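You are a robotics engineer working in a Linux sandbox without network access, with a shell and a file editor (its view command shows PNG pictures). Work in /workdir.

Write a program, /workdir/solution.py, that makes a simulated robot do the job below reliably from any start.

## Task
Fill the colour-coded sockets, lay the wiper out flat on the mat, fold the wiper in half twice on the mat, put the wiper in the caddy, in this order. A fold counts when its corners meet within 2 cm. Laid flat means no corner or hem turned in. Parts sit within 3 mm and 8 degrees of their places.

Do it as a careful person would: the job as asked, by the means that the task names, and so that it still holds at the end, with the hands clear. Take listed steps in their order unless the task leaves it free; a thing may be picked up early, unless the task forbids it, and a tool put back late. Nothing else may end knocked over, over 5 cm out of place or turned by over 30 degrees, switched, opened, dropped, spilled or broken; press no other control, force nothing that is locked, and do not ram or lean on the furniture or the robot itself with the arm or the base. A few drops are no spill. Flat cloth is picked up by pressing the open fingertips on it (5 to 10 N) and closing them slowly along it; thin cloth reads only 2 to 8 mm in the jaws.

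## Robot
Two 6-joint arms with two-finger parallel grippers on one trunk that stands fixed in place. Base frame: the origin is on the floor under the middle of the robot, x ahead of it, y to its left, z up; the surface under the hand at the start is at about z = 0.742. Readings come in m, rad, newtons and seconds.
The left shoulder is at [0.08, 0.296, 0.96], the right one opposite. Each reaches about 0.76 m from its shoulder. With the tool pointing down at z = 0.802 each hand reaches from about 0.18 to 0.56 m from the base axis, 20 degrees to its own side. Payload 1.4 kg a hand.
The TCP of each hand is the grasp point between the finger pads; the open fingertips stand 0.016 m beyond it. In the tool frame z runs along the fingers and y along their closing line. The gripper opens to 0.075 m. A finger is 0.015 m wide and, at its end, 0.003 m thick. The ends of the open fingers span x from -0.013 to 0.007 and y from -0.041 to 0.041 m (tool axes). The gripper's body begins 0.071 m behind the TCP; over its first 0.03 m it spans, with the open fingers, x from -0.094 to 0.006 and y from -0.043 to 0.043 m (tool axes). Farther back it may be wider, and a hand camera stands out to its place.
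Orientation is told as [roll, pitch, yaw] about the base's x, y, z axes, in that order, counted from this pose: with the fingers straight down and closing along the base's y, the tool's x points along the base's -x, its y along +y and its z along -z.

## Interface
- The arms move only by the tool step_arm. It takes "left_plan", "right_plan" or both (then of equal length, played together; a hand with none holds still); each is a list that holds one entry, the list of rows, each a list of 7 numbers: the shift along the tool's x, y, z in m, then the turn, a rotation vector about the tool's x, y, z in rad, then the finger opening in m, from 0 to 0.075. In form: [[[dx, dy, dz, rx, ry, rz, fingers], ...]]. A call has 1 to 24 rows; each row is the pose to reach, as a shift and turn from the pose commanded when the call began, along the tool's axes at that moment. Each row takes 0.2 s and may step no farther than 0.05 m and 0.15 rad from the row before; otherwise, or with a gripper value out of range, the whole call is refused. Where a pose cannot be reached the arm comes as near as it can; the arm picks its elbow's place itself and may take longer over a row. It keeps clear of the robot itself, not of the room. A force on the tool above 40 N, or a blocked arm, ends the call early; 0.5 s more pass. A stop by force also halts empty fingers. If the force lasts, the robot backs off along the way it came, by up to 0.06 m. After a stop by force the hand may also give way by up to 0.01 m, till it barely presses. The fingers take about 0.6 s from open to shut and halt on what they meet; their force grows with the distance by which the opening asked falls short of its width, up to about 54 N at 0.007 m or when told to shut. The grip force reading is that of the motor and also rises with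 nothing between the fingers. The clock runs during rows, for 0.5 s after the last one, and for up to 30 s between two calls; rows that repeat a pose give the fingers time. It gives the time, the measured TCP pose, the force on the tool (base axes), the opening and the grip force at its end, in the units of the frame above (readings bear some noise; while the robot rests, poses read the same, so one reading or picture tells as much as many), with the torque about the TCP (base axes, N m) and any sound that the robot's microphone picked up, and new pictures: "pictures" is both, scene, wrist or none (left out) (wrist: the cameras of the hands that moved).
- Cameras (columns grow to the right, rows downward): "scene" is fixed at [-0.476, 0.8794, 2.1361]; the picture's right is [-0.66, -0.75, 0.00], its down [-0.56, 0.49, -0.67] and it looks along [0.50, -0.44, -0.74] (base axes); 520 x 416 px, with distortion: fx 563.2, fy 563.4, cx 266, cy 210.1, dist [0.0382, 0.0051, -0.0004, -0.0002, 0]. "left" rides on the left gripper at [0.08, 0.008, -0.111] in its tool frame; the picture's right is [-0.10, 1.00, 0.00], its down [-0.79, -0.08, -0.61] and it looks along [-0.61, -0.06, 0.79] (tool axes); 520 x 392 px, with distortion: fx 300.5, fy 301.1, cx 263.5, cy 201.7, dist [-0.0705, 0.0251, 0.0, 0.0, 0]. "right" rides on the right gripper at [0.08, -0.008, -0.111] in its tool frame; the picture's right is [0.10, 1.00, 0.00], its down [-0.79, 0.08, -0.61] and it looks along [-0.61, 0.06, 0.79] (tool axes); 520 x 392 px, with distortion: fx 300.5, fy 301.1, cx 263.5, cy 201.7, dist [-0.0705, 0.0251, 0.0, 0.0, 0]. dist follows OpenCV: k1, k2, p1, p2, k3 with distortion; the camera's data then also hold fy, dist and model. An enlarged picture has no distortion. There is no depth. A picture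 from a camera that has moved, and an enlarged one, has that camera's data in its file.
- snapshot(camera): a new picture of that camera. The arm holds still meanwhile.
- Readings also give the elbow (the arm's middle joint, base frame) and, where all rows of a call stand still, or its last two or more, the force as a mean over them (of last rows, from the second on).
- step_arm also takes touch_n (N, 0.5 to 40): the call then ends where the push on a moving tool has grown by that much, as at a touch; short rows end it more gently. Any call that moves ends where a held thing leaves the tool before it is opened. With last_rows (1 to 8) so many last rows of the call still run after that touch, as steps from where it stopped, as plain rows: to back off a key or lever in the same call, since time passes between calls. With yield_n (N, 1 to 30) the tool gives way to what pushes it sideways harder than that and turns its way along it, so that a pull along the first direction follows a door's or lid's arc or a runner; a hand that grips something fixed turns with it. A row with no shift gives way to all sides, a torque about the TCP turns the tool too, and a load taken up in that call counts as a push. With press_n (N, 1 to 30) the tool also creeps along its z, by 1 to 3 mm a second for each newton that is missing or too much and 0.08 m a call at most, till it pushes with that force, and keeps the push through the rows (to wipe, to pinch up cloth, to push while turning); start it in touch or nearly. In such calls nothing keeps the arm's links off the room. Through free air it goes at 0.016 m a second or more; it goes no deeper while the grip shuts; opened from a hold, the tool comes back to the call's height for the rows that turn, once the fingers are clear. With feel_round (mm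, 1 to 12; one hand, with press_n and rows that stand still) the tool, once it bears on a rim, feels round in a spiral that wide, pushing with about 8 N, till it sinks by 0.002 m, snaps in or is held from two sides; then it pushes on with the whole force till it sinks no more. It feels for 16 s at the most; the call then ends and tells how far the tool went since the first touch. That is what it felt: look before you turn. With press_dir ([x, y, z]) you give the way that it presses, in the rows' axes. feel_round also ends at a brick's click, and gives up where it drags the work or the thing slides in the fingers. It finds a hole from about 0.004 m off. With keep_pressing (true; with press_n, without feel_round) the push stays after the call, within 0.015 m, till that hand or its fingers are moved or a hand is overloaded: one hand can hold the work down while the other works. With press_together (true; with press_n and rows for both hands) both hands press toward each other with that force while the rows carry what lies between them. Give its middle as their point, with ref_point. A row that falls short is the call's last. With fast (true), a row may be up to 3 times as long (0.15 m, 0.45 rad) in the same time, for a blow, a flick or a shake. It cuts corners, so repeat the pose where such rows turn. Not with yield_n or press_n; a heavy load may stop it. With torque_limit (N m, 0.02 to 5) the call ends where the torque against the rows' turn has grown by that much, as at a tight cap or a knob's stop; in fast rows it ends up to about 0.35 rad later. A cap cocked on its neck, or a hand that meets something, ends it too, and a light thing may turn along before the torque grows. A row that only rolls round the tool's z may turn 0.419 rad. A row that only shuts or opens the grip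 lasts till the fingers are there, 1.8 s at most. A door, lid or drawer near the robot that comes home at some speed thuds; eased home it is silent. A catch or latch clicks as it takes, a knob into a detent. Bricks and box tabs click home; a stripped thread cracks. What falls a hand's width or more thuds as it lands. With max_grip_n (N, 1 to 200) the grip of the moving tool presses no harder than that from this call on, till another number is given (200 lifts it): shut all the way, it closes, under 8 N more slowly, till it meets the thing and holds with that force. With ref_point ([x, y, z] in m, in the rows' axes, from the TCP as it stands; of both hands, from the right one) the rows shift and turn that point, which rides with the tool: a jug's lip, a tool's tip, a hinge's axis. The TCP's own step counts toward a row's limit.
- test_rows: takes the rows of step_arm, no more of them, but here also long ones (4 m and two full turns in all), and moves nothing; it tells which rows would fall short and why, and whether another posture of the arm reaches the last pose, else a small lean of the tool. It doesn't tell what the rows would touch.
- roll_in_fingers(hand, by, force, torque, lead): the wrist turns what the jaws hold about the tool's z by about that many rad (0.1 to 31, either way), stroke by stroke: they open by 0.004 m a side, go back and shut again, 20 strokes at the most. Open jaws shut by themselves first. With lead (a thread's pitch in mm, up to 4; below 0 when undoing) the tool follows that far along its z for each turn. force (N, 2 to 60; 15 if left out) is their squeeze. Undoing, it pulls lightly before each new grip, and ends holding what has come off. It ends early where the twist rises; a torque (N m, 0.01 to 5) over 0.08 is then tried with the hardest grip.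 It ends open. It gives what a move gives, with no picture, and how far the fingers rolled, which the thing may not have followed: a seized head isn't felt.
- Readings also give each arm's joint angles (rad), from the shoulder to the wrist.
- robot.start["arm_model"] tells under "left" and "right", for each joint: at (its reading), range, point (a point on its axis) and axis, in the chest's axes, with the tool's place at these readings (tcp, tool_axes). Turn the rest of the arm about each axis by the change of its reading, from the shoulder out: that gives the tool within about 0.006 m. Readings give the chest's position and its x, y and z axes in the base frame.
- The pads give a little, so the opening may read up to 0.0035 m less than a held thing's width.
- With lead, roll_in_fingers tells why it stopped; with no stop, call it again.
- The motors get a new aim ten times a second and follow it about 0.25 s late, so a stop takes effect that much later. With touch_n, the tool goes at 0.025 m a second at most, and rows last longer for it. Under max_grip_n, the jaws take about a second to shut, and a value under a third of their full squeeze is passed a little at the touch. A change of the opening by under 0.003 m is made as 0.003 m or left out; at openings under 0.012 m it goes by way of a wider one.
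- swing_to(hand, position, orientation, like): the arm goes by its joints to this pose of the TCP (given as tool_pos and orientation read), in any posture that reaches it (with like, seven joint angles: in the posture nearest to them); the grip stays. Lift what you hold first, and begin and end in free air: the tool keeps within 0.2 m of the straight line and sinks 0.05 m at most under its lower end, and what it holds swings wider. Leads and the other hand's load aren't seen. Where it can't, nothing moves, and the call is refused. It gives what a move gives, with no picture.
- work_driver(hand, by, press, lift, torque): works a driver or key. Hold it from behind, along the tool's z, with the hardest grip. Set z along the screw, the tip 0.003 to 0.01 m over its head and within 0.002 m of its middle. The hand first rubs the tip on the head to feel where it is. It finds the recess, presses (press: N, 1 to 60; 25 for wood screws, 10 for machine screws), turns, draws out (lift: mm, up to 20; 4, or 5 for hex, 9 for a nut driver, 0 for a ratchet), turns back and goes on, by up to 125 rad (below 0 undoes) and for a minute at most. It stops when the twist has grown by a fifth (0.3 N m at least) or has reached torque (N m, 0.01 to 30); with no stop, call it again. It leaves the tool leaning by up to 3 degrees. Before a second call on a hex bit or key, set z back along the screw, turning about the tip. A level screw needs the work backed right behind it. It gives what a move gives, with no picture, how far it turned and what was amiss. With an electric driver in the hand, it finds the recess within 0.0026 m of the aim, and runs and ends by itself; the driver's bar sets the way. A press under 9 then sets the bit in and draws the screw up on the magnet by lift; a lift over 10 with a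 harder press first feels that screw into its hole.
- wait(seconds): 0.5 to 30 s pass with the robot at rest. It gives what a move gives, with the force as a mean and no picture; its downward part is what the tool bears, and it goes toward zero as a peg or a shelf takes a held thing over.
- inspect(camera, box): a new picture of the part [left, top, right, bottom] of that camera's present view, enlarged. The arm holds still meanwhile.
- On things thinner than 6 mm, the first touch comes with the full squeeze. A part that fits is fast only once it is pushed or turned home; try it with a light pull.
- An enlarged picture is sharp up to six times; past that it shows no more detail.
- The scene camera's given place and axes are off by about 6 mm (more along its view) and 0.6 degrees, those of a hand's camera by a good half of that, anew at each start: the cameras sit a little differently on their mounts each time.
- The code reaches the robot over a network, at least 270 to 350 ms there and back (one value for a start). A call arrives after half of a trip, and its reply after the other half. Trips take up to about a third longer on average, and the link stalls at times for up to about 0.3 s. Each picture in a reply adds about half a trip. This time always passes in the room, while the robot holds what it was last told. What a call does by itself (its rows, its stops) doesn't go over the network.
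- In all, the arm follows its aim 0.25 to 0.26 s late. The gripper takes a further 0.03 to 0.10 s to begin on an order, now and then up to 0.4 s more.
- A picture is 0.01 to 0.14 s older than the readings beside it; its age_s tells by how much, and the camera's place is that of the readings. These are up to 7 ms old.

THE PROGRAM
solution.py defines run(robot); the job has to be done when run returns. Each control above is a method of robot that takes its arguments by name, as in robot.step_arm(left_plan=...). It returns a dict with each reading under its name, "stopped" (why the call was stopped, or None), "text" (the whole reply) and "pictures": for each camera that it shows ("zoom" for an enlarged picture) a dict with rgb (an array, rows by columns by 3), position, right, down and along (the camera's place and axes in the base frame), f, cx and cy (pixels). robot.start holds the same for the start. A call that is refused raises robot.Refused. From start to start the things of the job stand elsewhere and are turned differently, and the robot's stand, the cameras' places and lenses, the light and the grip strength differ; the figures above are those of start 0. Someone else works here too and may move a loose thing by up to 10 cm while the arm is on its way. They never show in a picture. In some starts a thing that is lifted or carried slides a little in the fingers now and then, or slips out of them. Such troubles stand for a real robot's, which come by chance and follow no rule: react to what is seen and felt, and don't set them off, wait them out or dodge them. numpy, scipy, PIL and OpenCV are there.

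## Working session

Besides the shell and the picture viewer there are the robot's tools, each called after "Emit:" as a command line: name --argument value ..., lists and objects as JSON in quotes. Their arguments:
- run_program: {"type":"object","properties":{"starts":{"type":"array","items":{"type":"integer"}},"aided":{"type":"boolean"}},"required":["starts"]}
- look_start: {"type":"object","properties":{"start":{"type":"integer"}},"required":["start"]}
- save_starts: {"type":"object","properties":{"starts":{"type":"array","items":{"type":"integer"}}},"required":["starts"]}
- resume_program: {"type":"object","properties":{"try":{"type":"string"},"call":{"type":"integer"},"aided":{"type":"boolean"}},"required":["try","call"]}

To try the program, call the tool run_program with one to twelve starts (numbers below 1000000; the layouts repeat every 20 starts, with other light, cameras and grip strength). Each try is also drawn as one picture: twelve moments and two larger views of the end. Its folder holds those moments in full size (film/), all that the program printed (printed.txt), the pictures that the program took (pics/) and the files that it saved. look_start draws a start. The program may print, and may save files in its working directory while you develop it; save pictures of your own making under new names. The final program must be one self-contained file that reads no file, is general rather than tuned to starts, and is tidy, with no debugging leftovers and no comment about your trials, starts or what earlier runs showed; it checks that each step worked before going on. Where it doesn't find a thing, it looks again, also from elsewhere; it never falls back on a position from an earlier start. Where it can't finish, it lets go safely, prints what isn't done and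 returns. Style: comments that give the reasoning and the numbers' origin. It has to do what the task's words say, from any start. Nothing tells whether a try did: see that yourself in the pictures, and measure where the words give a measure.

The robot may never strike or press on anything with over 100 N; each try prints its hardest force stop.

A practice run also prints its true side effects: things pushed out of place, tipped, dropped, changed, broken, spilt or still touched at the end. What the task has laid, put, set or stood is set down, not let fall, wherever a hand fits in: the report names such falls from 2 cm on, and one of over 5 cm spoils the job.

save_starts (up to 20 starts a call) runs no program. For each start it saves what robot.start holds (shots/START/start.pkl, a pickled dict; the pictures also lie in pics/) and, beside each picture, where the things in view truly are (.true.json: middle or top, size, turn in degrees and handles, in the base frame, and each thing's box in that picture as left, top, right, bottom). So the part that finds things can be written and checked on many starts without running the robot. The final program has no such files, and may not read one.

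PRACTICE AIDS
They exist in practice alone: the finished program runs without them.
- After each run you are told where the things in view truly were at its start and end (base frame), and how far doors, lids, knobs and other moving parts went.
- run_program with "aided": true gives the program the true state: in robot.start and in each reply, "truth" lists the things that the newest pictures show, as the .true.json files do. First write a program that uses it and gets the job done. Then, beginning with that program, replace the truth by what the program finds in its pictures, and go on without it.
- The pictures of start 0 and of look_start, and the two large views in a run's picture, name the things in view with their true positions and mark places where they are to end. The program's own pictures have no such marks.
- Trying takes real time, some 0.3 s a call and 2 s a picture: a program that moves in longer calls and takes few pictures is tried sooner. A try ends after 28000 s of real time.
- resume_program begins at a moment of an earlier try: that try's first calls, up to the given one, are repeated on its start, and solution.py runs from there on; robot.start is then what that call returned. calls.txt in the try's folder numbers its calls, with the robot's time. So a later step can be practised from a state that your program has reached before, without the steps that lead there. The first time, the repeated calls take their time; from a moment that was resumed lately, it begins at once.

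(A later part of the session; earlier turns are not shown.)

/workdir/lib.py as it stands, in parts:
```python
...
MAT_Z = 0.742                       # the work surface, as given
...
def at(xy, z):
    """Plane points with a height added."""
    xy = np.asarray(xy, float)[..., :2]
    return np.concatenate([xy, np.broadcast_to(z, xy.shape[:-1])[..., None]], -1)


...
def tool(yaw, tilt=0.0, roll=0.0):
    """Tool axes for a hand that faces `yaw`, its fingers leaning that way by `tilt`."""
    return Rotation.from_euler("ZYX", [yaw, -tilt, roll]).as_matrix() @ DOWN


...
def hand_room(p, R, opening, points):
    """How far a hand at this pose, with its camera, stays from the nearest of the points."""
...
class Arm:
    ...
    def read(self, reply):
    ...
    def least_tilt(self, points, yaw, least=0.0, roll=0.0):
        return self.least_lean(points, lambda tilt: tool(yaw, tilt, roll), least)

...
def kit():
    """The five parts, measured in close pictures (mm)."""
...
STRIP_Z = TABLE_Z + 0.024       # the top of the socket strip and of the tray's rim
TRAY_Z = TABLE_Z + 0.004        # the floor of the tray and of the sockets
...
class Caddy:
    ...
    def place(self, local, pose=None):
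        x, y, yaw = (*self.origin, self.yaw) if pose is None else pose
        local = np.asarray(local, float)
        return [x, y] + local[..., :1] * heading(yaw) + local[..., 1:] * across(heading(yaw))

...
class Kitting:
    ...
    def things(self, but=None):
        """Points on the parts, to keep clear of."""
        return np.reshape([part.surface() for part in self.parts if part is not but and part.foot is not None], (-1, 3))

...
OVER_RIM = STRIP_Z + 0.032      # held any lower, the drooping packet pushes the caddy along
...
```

```bash
cd /workdir && cat src/55_kitting.py
```

```text
# ---------------------------------------------------------------------------------------------
# Step 1: the parts go into their sockets, by the left hand
# ---------------------------------------------------------------------------------------------

GRIP_HEIGHT = 0.029     # fingertips above a part's foot: 9 mm are left over the strip when it is home
GRIP_AHEAD = 0.004      # the pads' middle lies this far ahead of the fingertips' line
ABOVE_PARTS = 0.85      # fingertips at this height clear the tallest part, even in its socket


class Kitting:
    def __init__(self, rig):
        self.rig, self.arm = rig, rig.left
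        self.parts, self.caddy = kit(), Caddy()
        self.held = None        # the part in the fingers,
        self.in_hand = None     # and its foot and axis in their frame
        self.glimpses = []      # pictures from places where a part was not as expected
        self.chance = np.random.default_rng(0)

    def floor_at(self, xy):
        if self.caddy.within(CADDY_BOX, xy):
            return TRAY_Z if self.caddy.within(TRAY_BOX, xy) else STRIP_Z
        return MAT_Z if (np.abs(xy[:2] - self.rig.mat) < MAT_HALF).all() else TABLE_Z

    def things(self, but=None):
        """Points on the parts, to keep clear of."""
        return np.reshape([part.surface() for part in self.parts if part is not but and part.foot is not None], (-1, 3))

    def survey(self):
        """Finds the caddy and all the parts; if some are missing, it looks from more places."""
        arm, caddy = self.arm, self.caddy
        cameras, self.glimpses = self.glimpses, []
        rounds = [[(0.2, 0.3, 0.95, 0), (0.31, 0.37, 0.95, 0), (0.39, 0.3, 0.94, 0)],
                  [(0.3, 0.15, 0.95, -0.9), (0.22, 0.2, 0.94, -1.5), (0.24, 0.46, 0.94, 1.1), (0.37, 0.45, 0.94, 0.6)],
                  [(0.42, 0.1, 0.93, -0.4), (0.3, -0.03, 0.94, -0.9), (0.22, 0.4, 0.9, -1.2), (0.46, 0.36, 0.9, 0)]]
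        for views in rounds:
            for x, y, z, yaw in views:
                p = np.array([x, y, z])
                self.rig.fly({arm: (p, tool(yaw, arm.least_tilt([p], yaw)), OPEN)}, hold=1)
                cameras.append(self.rig.look(arm))
            if not (any([caddy.sight(camera) for camera in cameras]) if caddy.slots else caddy.read_code(cameras)):
                continue
            for part in self.parts:
                part.seated = self.in_socket(part, cameras)
                home = at(caddy.socket(part), TRAY_Z), UP
                part.foot, part.axis = home if part.seated else part.locate(cameras, self.floor_at)
            # A part that seems to lie may only be seen badly, so that calls for the second round too.
            if all(part.foot is not None and (part.axis[2] > 0.7 or len(cameras) > 5) for part in self.parts):
                return
        if caddy.slots is None:
            raise Unfinished("the caddy's sockets are nowhere to be seen")

    def in_socket(self, part, cameras):
        """Whether pictures show a part standing sunk in its socket."""
        foot, votes = at(self.caddy.socket(part), TRAY_Z), []
        for camera in cameras:
            # Standing on the strip instead, it would show 2 cm higher and longer.
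            match, in_view, _ = part.sunk().overlap(camera, foot, UP)
            votes.append(in_view * np.array([1, match, part.overlap(camera, at(foot, STRIP_Z), UP)[0]]))
        seen, home, proud = np.sum(votes, axis=0)
        # Seated parts give 0.45 to 0.85, one that lies across its socket up to 0.5.  What was felt decides between.
        return home > 0.35 * seen - 0.01 if part.seated else home > max(0.55 * seen, 0.3, proud - 0.08 * seen)

    def close_up(self, point, half=110):
        """An enlarged picture round a point."""
        half = np.array([half, 0.75 * half])
        middle = np.clip(self.arm.camera_at(*self.arm.pose).pixel(point), half, self.arm.lens.clear.shape[::-1] - half)
        return self.rig.look(self.arm, np.r_[middle - half, middle + half])

    def hover(self, part, tips, opening, yaws):
        """Goes above a part, turned for an easy grip with a free view, and finds it anew from there."""
        arm, others, options = self.arm, self.things(part), []
        above = at(tips, ABOVE_PARTS)
        # Close to the deck the wrist has room only if the hand leans away from it.
        for lean in (0, 0.28) if tips[0] < DECK[0] + 0.1 else (0,):
            for yaw in yaws:
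                tilt = arm.least_tilt([tips, above], yaw)
                R = turn([0, lean, 0]) @ tool(yaw, tilt)
                eye = arm.camera_at(above, R).p
                past_deck = np.interp(DECK[1], [TABLE_Z, eye[2]], [tips[0] - part.radius, eye[0]]) - DECK[0]
                room = min([hand_room(tips + up * UP, R, opening, others) for up in (0, 0.02, 0.04)] + [0.012])
                # A hemmed-in part is taken only when waiting for its neighbours to go hasn't helped.
                if tilt < 0.46 and (room > 0.002 or part.mishaps > 4):
                    # Chance decides between equals, so a second try is not the same as the first.
                    options.append((200 * room + 20 * min(past_deck, 0) - 2 * (tilt + lean) - 0.1 * abs(yaw - 0.3)
                                    - 2 * lean * abs(np.sin(yaw)) + 0.3 * self.chance.random() * part.mishaps, yaw, R))
        for _, yaw, R in sorted(options, key=lambda option: -option[0]):
            if self.rig.allows(arm, [(above, R), (tips - [0.006, 0, 0], R)]):
                self.rig.fly({arm: (above, R, opening)}, hold=1)
                self.find_again(part)
                return yaw, R
        part.mishaps = max(part.mishaps, 4)
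        raise Unfinished(f"the {part.name} is out of reach")

    def find_again(self, part):
        camera = self.close_up(part.foot + part.middle * part.axis)
        fits = [part.refined(camera, part.foot, part.axis, 0.015)]
        if part.axis[2] < 0.7:      # from afar, a lying part can be seen end for end
            fits.append(part.refined(camera, part.foot + 2 * part.middle * part.axis, -part.axis, 0.015))
        score, foot, axis = max(fits, key=lambda fit: fit[0] + part.stands_out(camera, *fit[1:]))
        if score < 0.45:
            self.glimpses = [self.rig.look(self.arm)]
            raise Unfinished(f"the {part.name} is no longer where it was")
        part.foot, part.axis = foot, axis

    def take(self, part, tips, R):
        """Goes straight down round a part and grips it.  The arm's lag, read part way, is made up for."""
        arm = self.arm
        lag = np.zeros(2)
        for height in (0.045, 0.02, -0.001):
            self.rig.fly({arm: (tips + at(lag, height), R, None)}, pace=0.015)
            lag += 0.7 * (tips - arm.pose[0])[:2]
        self.rig.grip({arm: 0.0})
        if not -0.005 < arm.width - 2 * part.radius < 0.002:        # the pads give by up to 3.5 mm
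            raise Unfinished(f"the fingers didn't close on the {part.name}")
        p, R = arm.pose
        # The fingers have pushed it to the middle between them and squared it to their pads.
        self.held, self.in_hand = part, (R.T @ (part.foot - p) * [1, 0, 1], unit(R.T @ part.axis * [1, 0, 1]))

    def holding(self, foot, yaw):
        """The hand's pose that holds the part upright with its foot at a place."""
        in_hand, axis = self.in_hand
        R = tool(yaw, np.arctan2(-axis[0], -axis[2]))
        return foot - R @ in_hand, R, 0.0

    def held_pose(self):
        p, R = self.arm.pose
        return p + R @ self.in_hand[0], R @ self.in_hand[1]

    def check_hold(self, stopped):
        part = self.held
        if self.arm.width < part.radius:
            self.held = None
            raise Unfinished(f"the {part.name} slipped from the fingers")
        if stopped:
            raise Unfinished(f"a move with the {part.name} was cut short: {stopped}")

    def carry(self, goal):
        """Takes the hand to a pose, with the held part no higher than the things on the way call for."""
        part, start, others = self.held, self.arm.pose, self.things(self.held)
        count = int(max(dist(start[0][:2], goal[0][:2]) / 0.012, np.linalg.norm(rotvec(start[1].T @ goal[1])) / 0.1))
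        poses = [between(start, goal, share) for share in np.linspace(0, 1, count + 2)]
        for p, R in poses:
            ends = p + (self.in_hand[0] + [[0], [0.5 * part.height], [part.height]] * self.in_hand[1]) @ R.T
            lowest = ends[:, 2].min() - part.radius * np.hypot(*(R @ self.in_hand[1])[:2])
            floor = STRIP_Z if self.caddy.within(CADDY_BOX, ends, 0.035).any() else MAT_Z
            below = dist(others[:, None, :2], ends[:, :2]).min(1) < part.radius + 0.012
            p[2] += others[below, 2].max(initial=floor) + 0.012 - lowest
            while hand_room(p, R, 2 * part.radius, others) < 0.007:
                p[2] += 0.005
        heights = ndimage.maximum_filter1d([p[2] for p, _ in poses], 3)
        way = [start] + [(at(p, z), R) for (p, R), z in zip(poses, heights)] + [goal]
        self.check_hold(self.rig.follow({self.arm: [(*pose, 0.0) for pose in glide(way, 0.018)]}))

    def set_down(self, goal):
        """Carries the held part to where the hand at this pose rests it on its floor, and lets go."""
        arm, part = self.arm, self.held
        p, R = goal[:2]
        self.carry((p + 0.012 * UP, R))
        self.check_hold(self.rig.move({arm: (p - 0.003 * UP, R, 0.0)}, pace=0.006))
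        foot, axis = self.held_pose()
        part.foot, part.axis = foot, UP if axis[2] > 0.7 else unit(at(axis, 0))
        self.let_go(0.016)

    def let_go(self, spare):
        arm = self.arm
        self.rig.grip({arm: 2 * self.held.radius + spare})
        self.held = None
        self.rise()

    def rise(self):
        """Up until the fingers are clear of everything."""
        if self.arm.pose[0][2] < ABOVE_PARTS - 0.005:
            self.rig.withdraw([self.arm], ABOVE_PARTS, pace=0.02)

    def sight_socket(self):
        """Measures the caddy from close by, and returns the picture."""
        caddy = self.caddy
        camera = self.close_up(at(caddy.socket(self.held), STRIP_Z + 0.005), 130)

        def labels():
            return fit_edges(camera, caddy.wire, [*caddy.origin, caddy.yaw], [0.004, 0.004, 0.02], [0.004, 0.002, 0.001])

        caddy.sight(camera)
        x, share = labels()
        if share < 0.5 and caddy.sight(self.rig.look(self.arm)):
            x, share = labels()
        if share < 0.5:
            raise Unfinished("the caddy is no longer where it was")
        caddy.origin, caddy.yaw = x[:2], x[2]
        return camera

    def sight_hold(self, camera, slid):
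        """Measures how the part now sits in the fingers, given how far it is known to have slid up."""
        part, (p, R), (foot, axis) = self.held, self.arm.pose, self.held_pose()

        def pose(x):    # slid along itself, swung about the closing line, and shifted across the pads
            swung = turn(R[:, 1] * x[1]) @ axis
            return foot + 0.036 * (axis - swung) + x[0] * swung + x[2] * R[:, 1] + x[3] * np.cross(R[:, 1], axis), swung

        def fit(slide, swing, spread):
            return fit_edges(camera, lambda x: part.wire(camera, *pose(x)), [slide, swing, 0, 0], spread,
                             [0.003, 0.0015, 0.001])

        # One picture hardly tells a slide from a shift, so the part is taken to sit as before while that fits.
        y, share = fit(slid, 0, [0.0002, 0.01, 0.0007, 0.002])
        if share < 0.65:
            guesses = [(slide, swing) for slide in (0, -0.005, -0.01) for swing in (0, 0.15, -0.15)] + [(-0.015, 0)]
            other, better = max((fit(*guess, [0.003, 0.05, 0.0007, 0.001]) for guess in guesses), key=lambda fit: fit[1])
            if better > share + 0.12:
                y, share = other, better
        if share < 0.4:
            raise Unfinished(f"the {part.name} has shifted too far in the fingers")
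        foot, axis = pose(y)
        self.in_hand = R.T @ (foot - p), R.T @ axis

    def insert(self, part):
        """Puts the held part into its socket, which has only 0.8 mm to spare on each side."""
        arm, caddy = self.arm, self.caddy
        # Turned by 0.9 rad toward the empty side, the fingers pass in front of the neighbour.
        options = []
        for yaw in caddy.yaw + np.arange(-1.5, 1.6, 0.15):
            p, R, _ = self.holding(at(caddy.socket(part), TRAY_Z), yaw)
            room = min(hand_room(p, R, 2 * part.radius + 0.006, self.things(part)), 0.007)
            options.append((room + 0.1 * min(arm.ease(at(p, ABOVE_PARTS), R), 0.05) - 1e-4 * abs(yaw - 0.3), yaw))
        yaw = max(options)[1]

        def go(offset, *heights):
            """Takes the foot through heights over the rim; returns how far it then is from the socket's mouth."""
            poses = [self.holding(at(caddy.socket(part) + offset, STRIP_Z + height), yaw) for height in heights]
            self.check_hold(self.rig.follow({arm: poses}))
            return self.held_pose()[0] - at(caddy.socket(part), STRIP_Z)

        slid = 0.0
        for attempt in range(8):
            # Over the dark hole the foot's edge wouldn't show, so it is measured over the tray's edge.
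            self.carry(self.holding(at(caddy.socket(part) + 0.028 * heading(caddy.yaw), STRIP_Z + 0.016), yaw)[:2])
            self.sight_hold(self.sight_socket(), slid)
            # If measuring twice hasn't helped, the aim goes round the measured place.
            aim = 0.0012 * heading(2.4 * attempt) * (attempt > 1)
            go(0.014 * heading(caddy.yaw), 0.016)
            lag = aim - go(aim, 0.016, 0.016, 0.011, 0.006)[:2]
            self.sight_socket()
            # Friction leaves the hand a millimetre or two off, but alike each time it comes down alike.
            descent = 0.012, 0.012, 0.008, 0.004
            for _ in range(4):
                miss = aim - go(aim + lag, *descent, 0.001)[:2]
                if dist(miss, 0) < 0.0005:
                    break
                lag += 0.8 * miss
            else:
                go(aim + lag, *descent)
            # Pressed on the rim with 6 N, the soft arm still reads 3 to 5 mm deep; in the hole, 10 or more.
            depth = -go(aim + lag, -0.002, -0.005, -0.009, -0.013)[2]
            if depth > 0.008 and -go(aim + lag, -0.018, -0.023)[2] > 0.016:
                part.foot, part.axis, part.seated = at(caddy.socket(part), TRAY_Z), UP, True
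                self.let_go(0.006)
                part.seated = self.in_socket(part, [self.rig.look(arm)])
                return
            slid = depth - 0.004 if abs(depth - 0.004) > 0.002 else 0.0
            go(aim + lag, 0.0, 0.008, 0.016)
        raise Unfinished(f"the {part.name} won't go into its socket")

    def pick(self, part):
        """Takes a standing part from above."""
        height = part.foot[2] + GRIP_HEIGHT
        yaw, R = self.hover(part, at(part.foot, height), 2 * part.radius + 0.02, np.arange(-1.8, 1.9, 0.2))
        self.take(part, at(part.foot[:2] - GRIP_AHEAD * heading(yaw), height), R)

    def free_spot(self):
        """A place on the mat, in easy reach and away from the parts."""
        near = max(self.rig.mat[0] - 0.16, DECK[0] + 0.16)      # a hand that leans back has to clear the deck
        spots = [np.array([near + x, self.rig.mat[1] + y]) for y in (0.11, 0.04) for x in (0, 0.06)]
        return max(spots, key=lambda spot: dist(self.things(self.held)[:, :2], spot).min(initial=0.1))

    def stand_up(self, part):
        """Stands a fallen part on its foot.  That takes room, so it is first laid out on the mat."""
        arm, opening = self.arm, 2 * part.radius + 0.016

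        def tips(height):
            return part.foot + 0.031 * part.axis + (height - part.radius) * UP

        def nearest(yaw):
            return yaw + wrap(angle_of(part.axis) - yaw, np.pi)

        along = wrap(angle_of(part.axis) + np.array([0, np.pi]))
        yaw, R = self.hover(part, tips(0.004), opening, along)
        self.take(part, tips(0.004), turn((nearest(yaw) - yaw) * UP) @ R)
        # Facing across its arm, the hand can lean far forward and far back.
        spot, (_, R) = self.free_spot(), arm.pose
        sideways = arm.outward(spot) + np.pi / 2
        facing = sideways if part.axis[:2] @ heading(yaw) < 0 else sideways - np.pi
        self.carry((at(arm.pose[0], arm.pose[0][2] + 0.012), R))
        halfway = turn(wrap(arm.outward(spot) - yaw) * UP) @ R
        self.carry((at(spot, MAT_Z + 0.02), halfway))
        self.set_down((at(spot, MAT_Z + 0.004), turn(wrap(facing - yaw) * UP) @ R))

        # Gripped with the fingers leaning 45 degrees toward its foot, it is upright when they lean as far back.
        self.rig.fly({arm: (at(spot, ABOVE_PARTS), tool(arm.outward(spot)), opening)})
        self.rig.fly({arm: (at(spot, ABOVE_PARTS), tool(sideways), opening)}, hold=1)
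        part.foot[2] = MAT_Z + part.radius
        self.find_again(part)
        yaw = nearest(sideways)
        if part.axis[:2] @ heading(yaw) > 0:
            raise Unfinished(f"the {part.name} lies the other way round")
        self.rig.fly({arm: (tips(0.06), tool(yaw, 0.78), opening)})
        self.take(part, tips(0.008), tool(yaw, 0.78))
        upright = self.holding(at(spot, MAT_Z), yaw)
        for goal in ((tips(0.055), arm.pose[1], 0.0), (upright[0] + 0.02 * UP, *upright[1:])):
            self.check_hold(self.rig.move({arm: goal}, pace=0.015))
        self.set_down(upright)
        part.foot[2] = MAT_Z
        self.rig.fly({arm: (at(spot, ABOVE_PARTS), tool(yaw), None)})

    def fill(self, part):
        if part.foot is None:
            raise Unfinished(f"the {part.name} is nowhere to be seen")
        if part.axis[2] < 0.7:
            self.stand_up(part)
        self.pick(part)
        self.insert(part)
        if not part.seated:
            raise Unfinished(f"the {part.name} doesn't show in its socket")

    def recover(self):
        """After a mishap: stands or lays what is still held on the mat, and gets the hand clear."""
        arm = self.arm
        if self.held and arm.width > self.held.radius:
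            p, R = arm.pose
            foot, axis = self.held_pose()
            lowest = foot[2] - self.held.radius * np.hypot(*axis[:2])
            self.set_down((at(self.free_spot(), MAT_Z + p[2] - lowest), R))
        self.held = None
        if arm.width > 0.003:
            self.rig.grip({arm: min(arm.width + 0.007, OPEN)})
        self.rise()
        self.rig.robot.wait(seconds=2)      # a fallen part has to come to rest

    def run(self):
        """Fills the sockets that are still empty."""
        shaken, part = False, None
        for _ in range(30):
            try:
                if shaken:
                    self.recover()
                if shaken or part is None:
                    self.survey()
                shaken, left = False, [part for part in self.parts if not part.seated]
                if not left:
                    return
                # Along the row, so that each part has a neighbour on one side only; a troublesome one waits.
                part = min(left, key=lambda part: (part.mishaps // 5, self.caddy.slots[part.colour]))
                if part.mishaps >= 10:
                    break
                self.fill(part)
            except Unfinished as mishap:
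                print(f"trying again: {mishap}")
                shaken = True
                if part:
                    part.mishaps += 1
        raise Unfinished("not in their sockets: " + ", ".join(part.name for part in self.parts if not part.seated))
```

```bash
cd /workdir && head -20 t48.py && cat > t51.py <<'E'
import sys,glob,pickle,types
exec(open('lib.py').read())
class U(pickle.Unpickler):
    def find_class(s,m,n):
        return globals()[n] if n in globals() and not m.startswith('numpy') else super().find_class(m,n)
seen={}
for f in sorted(glob.glob('tmp/states/*.pkl'))[::-1][:500:4]:
    try: rig,start,truth,n,tag=U(open(f,'rb')).load()
    except Exception as e: continue
    if not hasattr(rig,'kit'): continue
    k=tuple(np.round(rig.mat*20).astype(int))
    if k in seen: continue
    seen[k]=f
    arm,caddy=rig.left,rig.kit.caddy
    print('mat',rig.mat.round(3),'caddy',caddy.origin.round(3),round(caddy.yaw,2))
    for along in (0.13,0.15,0.17,0.19):
        a=along+0.018
        def tilt(aside,least=0): return arm.least_tilt([at(caddy.place([a, aside]), z) for z in (MAT_Z, MAT_Z+0.06)], caddy.yaw, least)
        ts=[tilt(x) for x in (-0.23,-0.2,-0.135,-0.05,0.06)]
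        rooms=[min(hand_room(at(caddy.place([a, aside]), z), tool(caddy.yaw, t), 0.03, rig.kit.things()) for aside, z in ((-0.05, OVER_RIM), (0, STRIP_Z + 0.01), (0.04, TRAY_Z + 0.01), (0.06, TRAY_Z + 0.006))) for t in (0,.15,.3,.45,.6)]
        print('  ',along,np.round(ts,2),(np.array(rooms)*1e3).round())
pickle.dump(seen,open('tmp/bymat.pkl','wb'))
E
python3 t51.py
```

```text
from off import *
for d in sorted(sum([glob.glob(f'runs/{r}*') for r in sys.argv[1:]],[])):
    CC=cams(d); T=[(int(l.split()[0]),l.split()[1],np.array(eval([x for x in l.split() if x.startswith('[[')][0]),float)) for l in open(d+'/trace.txt') if 'CP' not in l]
    my=CC[-1].d['mat'][1]*1e3
    k=[i for i,t in enumerate(T) if t[1]=='seen' and t[2][1,1]>my+200]
    if not k: continue
    k=k[0]; j=max(i for i in range(k) if T[i][1]=='seen')
    def ol(i):
        C=[c for c in CC if T[i][0]-7<c.d['n']<=T[i][0] and not c.d['zoom'] and c.d['pose'][0][2]>.9]
        return Outline(C,T[i][2][1,:2]*1e-3+[-.08,.07],PACKET_Z).facing(np.array([1.,0]))
    try: a,b=ol(j),ol(k)
    except Exception as e: print(d,e); continue
    def D(i,o):
        W=T[i][2]; return (W[[2,3,0],:2]-W[1,:2])@np.c_[o.left,o.ahead]
    sc=[l for l in open(d+'/trace.txt') if 'scooped' in l]
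    print(d[5:],'turn %.0f -> %.0f'%(np.degrees(angle_of(a.ahead)),np.degrees(angle_of(b.ahead))),'before',D(j,a).round().astype(int).tolist(),'shift',(D(k,b)-D(j,a)).round().astype(int).tolist(),sc[0].split()[-1] if sc else '')
mat [ 0.466 -0.071] caddy [0.375 0.274] -0.0
   0.13 [0.22 0.15 0.08 0.   0.  ] [62. 38. 16.  0.  0.]
   0.15 [0.3  0.22 0.15 0.08 0.08] [78. 55. 34. 14.  0.]
   0.17 [0.38 0.3  0.22 0.15 0.15] [95. 73. 51. 32.  9.]
   0.19 [0.45 0.38 0.3  0.22 0.22] [113.  90.  70.  50.  25.]
mat [ 0.417 -0.121] caddy [0.321 0.202] 0.06
   0.13 [0.3  0.15 0.   0.   0.  ] [62. 38. 16.  0.  0.]
   0.15 [0.38 0.22 0.08 0.   0.  ] [78. 55. 34. 14.  0.]
   0.17 [0.45 0.3  0.15 0.   0.  ] [95. 73. 51. 32.  9.]
   0.19 [0.52 0.38 0.22 0.08 0.  ] [113.  90.  70.  50.  25.]
mat [ 0.469 -0.129] caddy [0.402 0.213] -0.01
   0.13 [0.52 0.45 0.3  0.22 0.15] [62. 38. 16.  0.  0.]
   0.15 [0.6  0.52 0.38 0.3  0.22] [78. 55. 34. 14.  0.]
   0.17 [0.7  0.6  0.45 0.38 0.3 ] [95. 73. 51. 32.  9.]
   0.19 [0.7  0.7  0.52 0.45 0.38] [113.  90.  70.  50.  25.]
mat [ 0.558 -0.02 ] caddy [0.465 0.326] -0.0
   0.13 [0.52 0.45 0.45 0.38 0.38] [62. 38. 16.  0.  0.]
   0.15 [0.6  0.52 0.52 0.45 0.45] [78. 55. 34. 14.  0.]
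   0.17 [0.7  0.6  0.6  0.52 0.52] [95. 73. 51. 32.  9.]
   0.19 [0.7 0.7 0.7 0.6 0.6] [113.  90.  70.  50.  25.]
mat [ 0.531 -0.124] caddy [0.439 0.223] -0.0
   0.13 [0.6  0.52 0.38 0.3  0.22] [62. 38. 16.  0.  0.]
   0.15 [0.7  0.6  0.45 0.38 0.3 ] [78. 55. 34. 14.  0.]
   0.17 [0.7  0.7  0.52 0.45 0.38] [95. 73. 51. 32.  9.]
   0.19 [0.7  0.7  0.6  0.52 0.45] [113.  90.  70.  50.  25.]
mat [ 0.52  -0.122] caddy [0.428 0.223] -0.0
   0.13 [0.52 0.45 0.3  0.22 0.15] [62. 38. 16.  0.  0.]
   0.15 [0.6  0.52 0.38 0.3  0.22] [78. 55. 34. 14.  0.]
   0.17 [0.7  0.6  0.45 0.38 0.3 ] [95. 73. 51. 32.  9.]
   0.19 [0.7  0.7  0.52 0.45 0.38] [113.  90.  70.  50.  25.]
mat [ 0.516 -0.128] caddy [0.426 0.219] -0.0
   0.13 [0.52 0.45 0.3  0.22 0.15] [62. 38. 16.  0.  0.]
   0.15 [0.6  0.52 0.38 0.3  0.22] [78. 55. 34. 15.  0.]
   0.17 [0.7  0.6  0.45 0.38 0.3 ] [95. 73. 52. 33.  9.]
   0.19 [0.7  0.7  0.52 0.45 0.38] [113.  90.  71.  51.  25.]
mat [ 0.463 -0.019] caddy [0.371 0.328] -0.0
   0.13 [0.08 0.08 0.   0.   0.  ] [62. 38. 16.  0.  0.]
   0.15 [0.15 0.15 0.08 0.   0.08] [78. 55. 34. 14.  0.]
   0.17 [0.22 0.22 0.15 0.08 0.15] [95. 72. 51. 32.  9.]
   0.19 [0.3  0.3  0.22 0.15 0.22] [112.  90.  70.  50.  25.]
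mat [ 0.518 -0.072] caddy [0.426 0.274] 0.0
   0.13 [0.45 0.38 0.3  0.22 0.22] [62. 38. 16.  0.  0.]
   0.15 [0.52 0.45 0.38 0.3  0.3 ] [78. 55. 34. 14.  0.]
   0.17 [0.6  0.52 0.45 0.38 0.38] [95. 72. 51. 32.  9.]
   0.19 [0.7  0.6  0.52 0.45 0.45] [112.  90.  70.  50.  25.]
mat [ 0.517 -0.014] caddy [0.425 0.329] 0.0
   0.13 [0.38 0.3  0.22 0.15 0.22] [62. 38. 16.  0.  0.]
   0.15 [0.45 0.38 0.3  0.22 0.3 ] [78. 55. 34. 15.  0.]
   0.17 [0.52 0.45 0.38 0.3  0.38] [95. 73. 52. 33.  9.]
   0.19 [0.6  0.52 0.45 0.38 0.45] [113.  91.  71.  51.  25.]
mat [ 0.417 -0.074] caddy [0.323 0.269] 0.0
   0.13 [0.08 0.   0.   0.   0.  ] [62. 38. 16.  0.  0.]
   0.15 [0.15 0.08 0.   0.   0.  ] [78. 55. 34. 14.  0.]
   0.17 [0.22 0.15 0.08 0.   0.  ] [95. 73. 51. 32.  9.]
   0.19 [0.3  0.22 0.15 0.08 0.  ] [113.  90.  70.  50.  25.]
mat [ 0.475 -0.123] caddy [0.382 0.221] -0.0
   0.13 [0.38 0.3  0.15 0.08 0.  ] [62. 38. 16.  0.  0.]
   0.15 [0.45 0.38 0.22 0.15 0.08] [78. 55. 34. 14.  0.]
   0.17 [0.52 0.45 0.3  0.22 0.15] [95. 73. 51. 32.  9.]
   0.19 [0.6  0.52 0.38 0.3  0.22] [113.  90.  70.  50.  25.]
```

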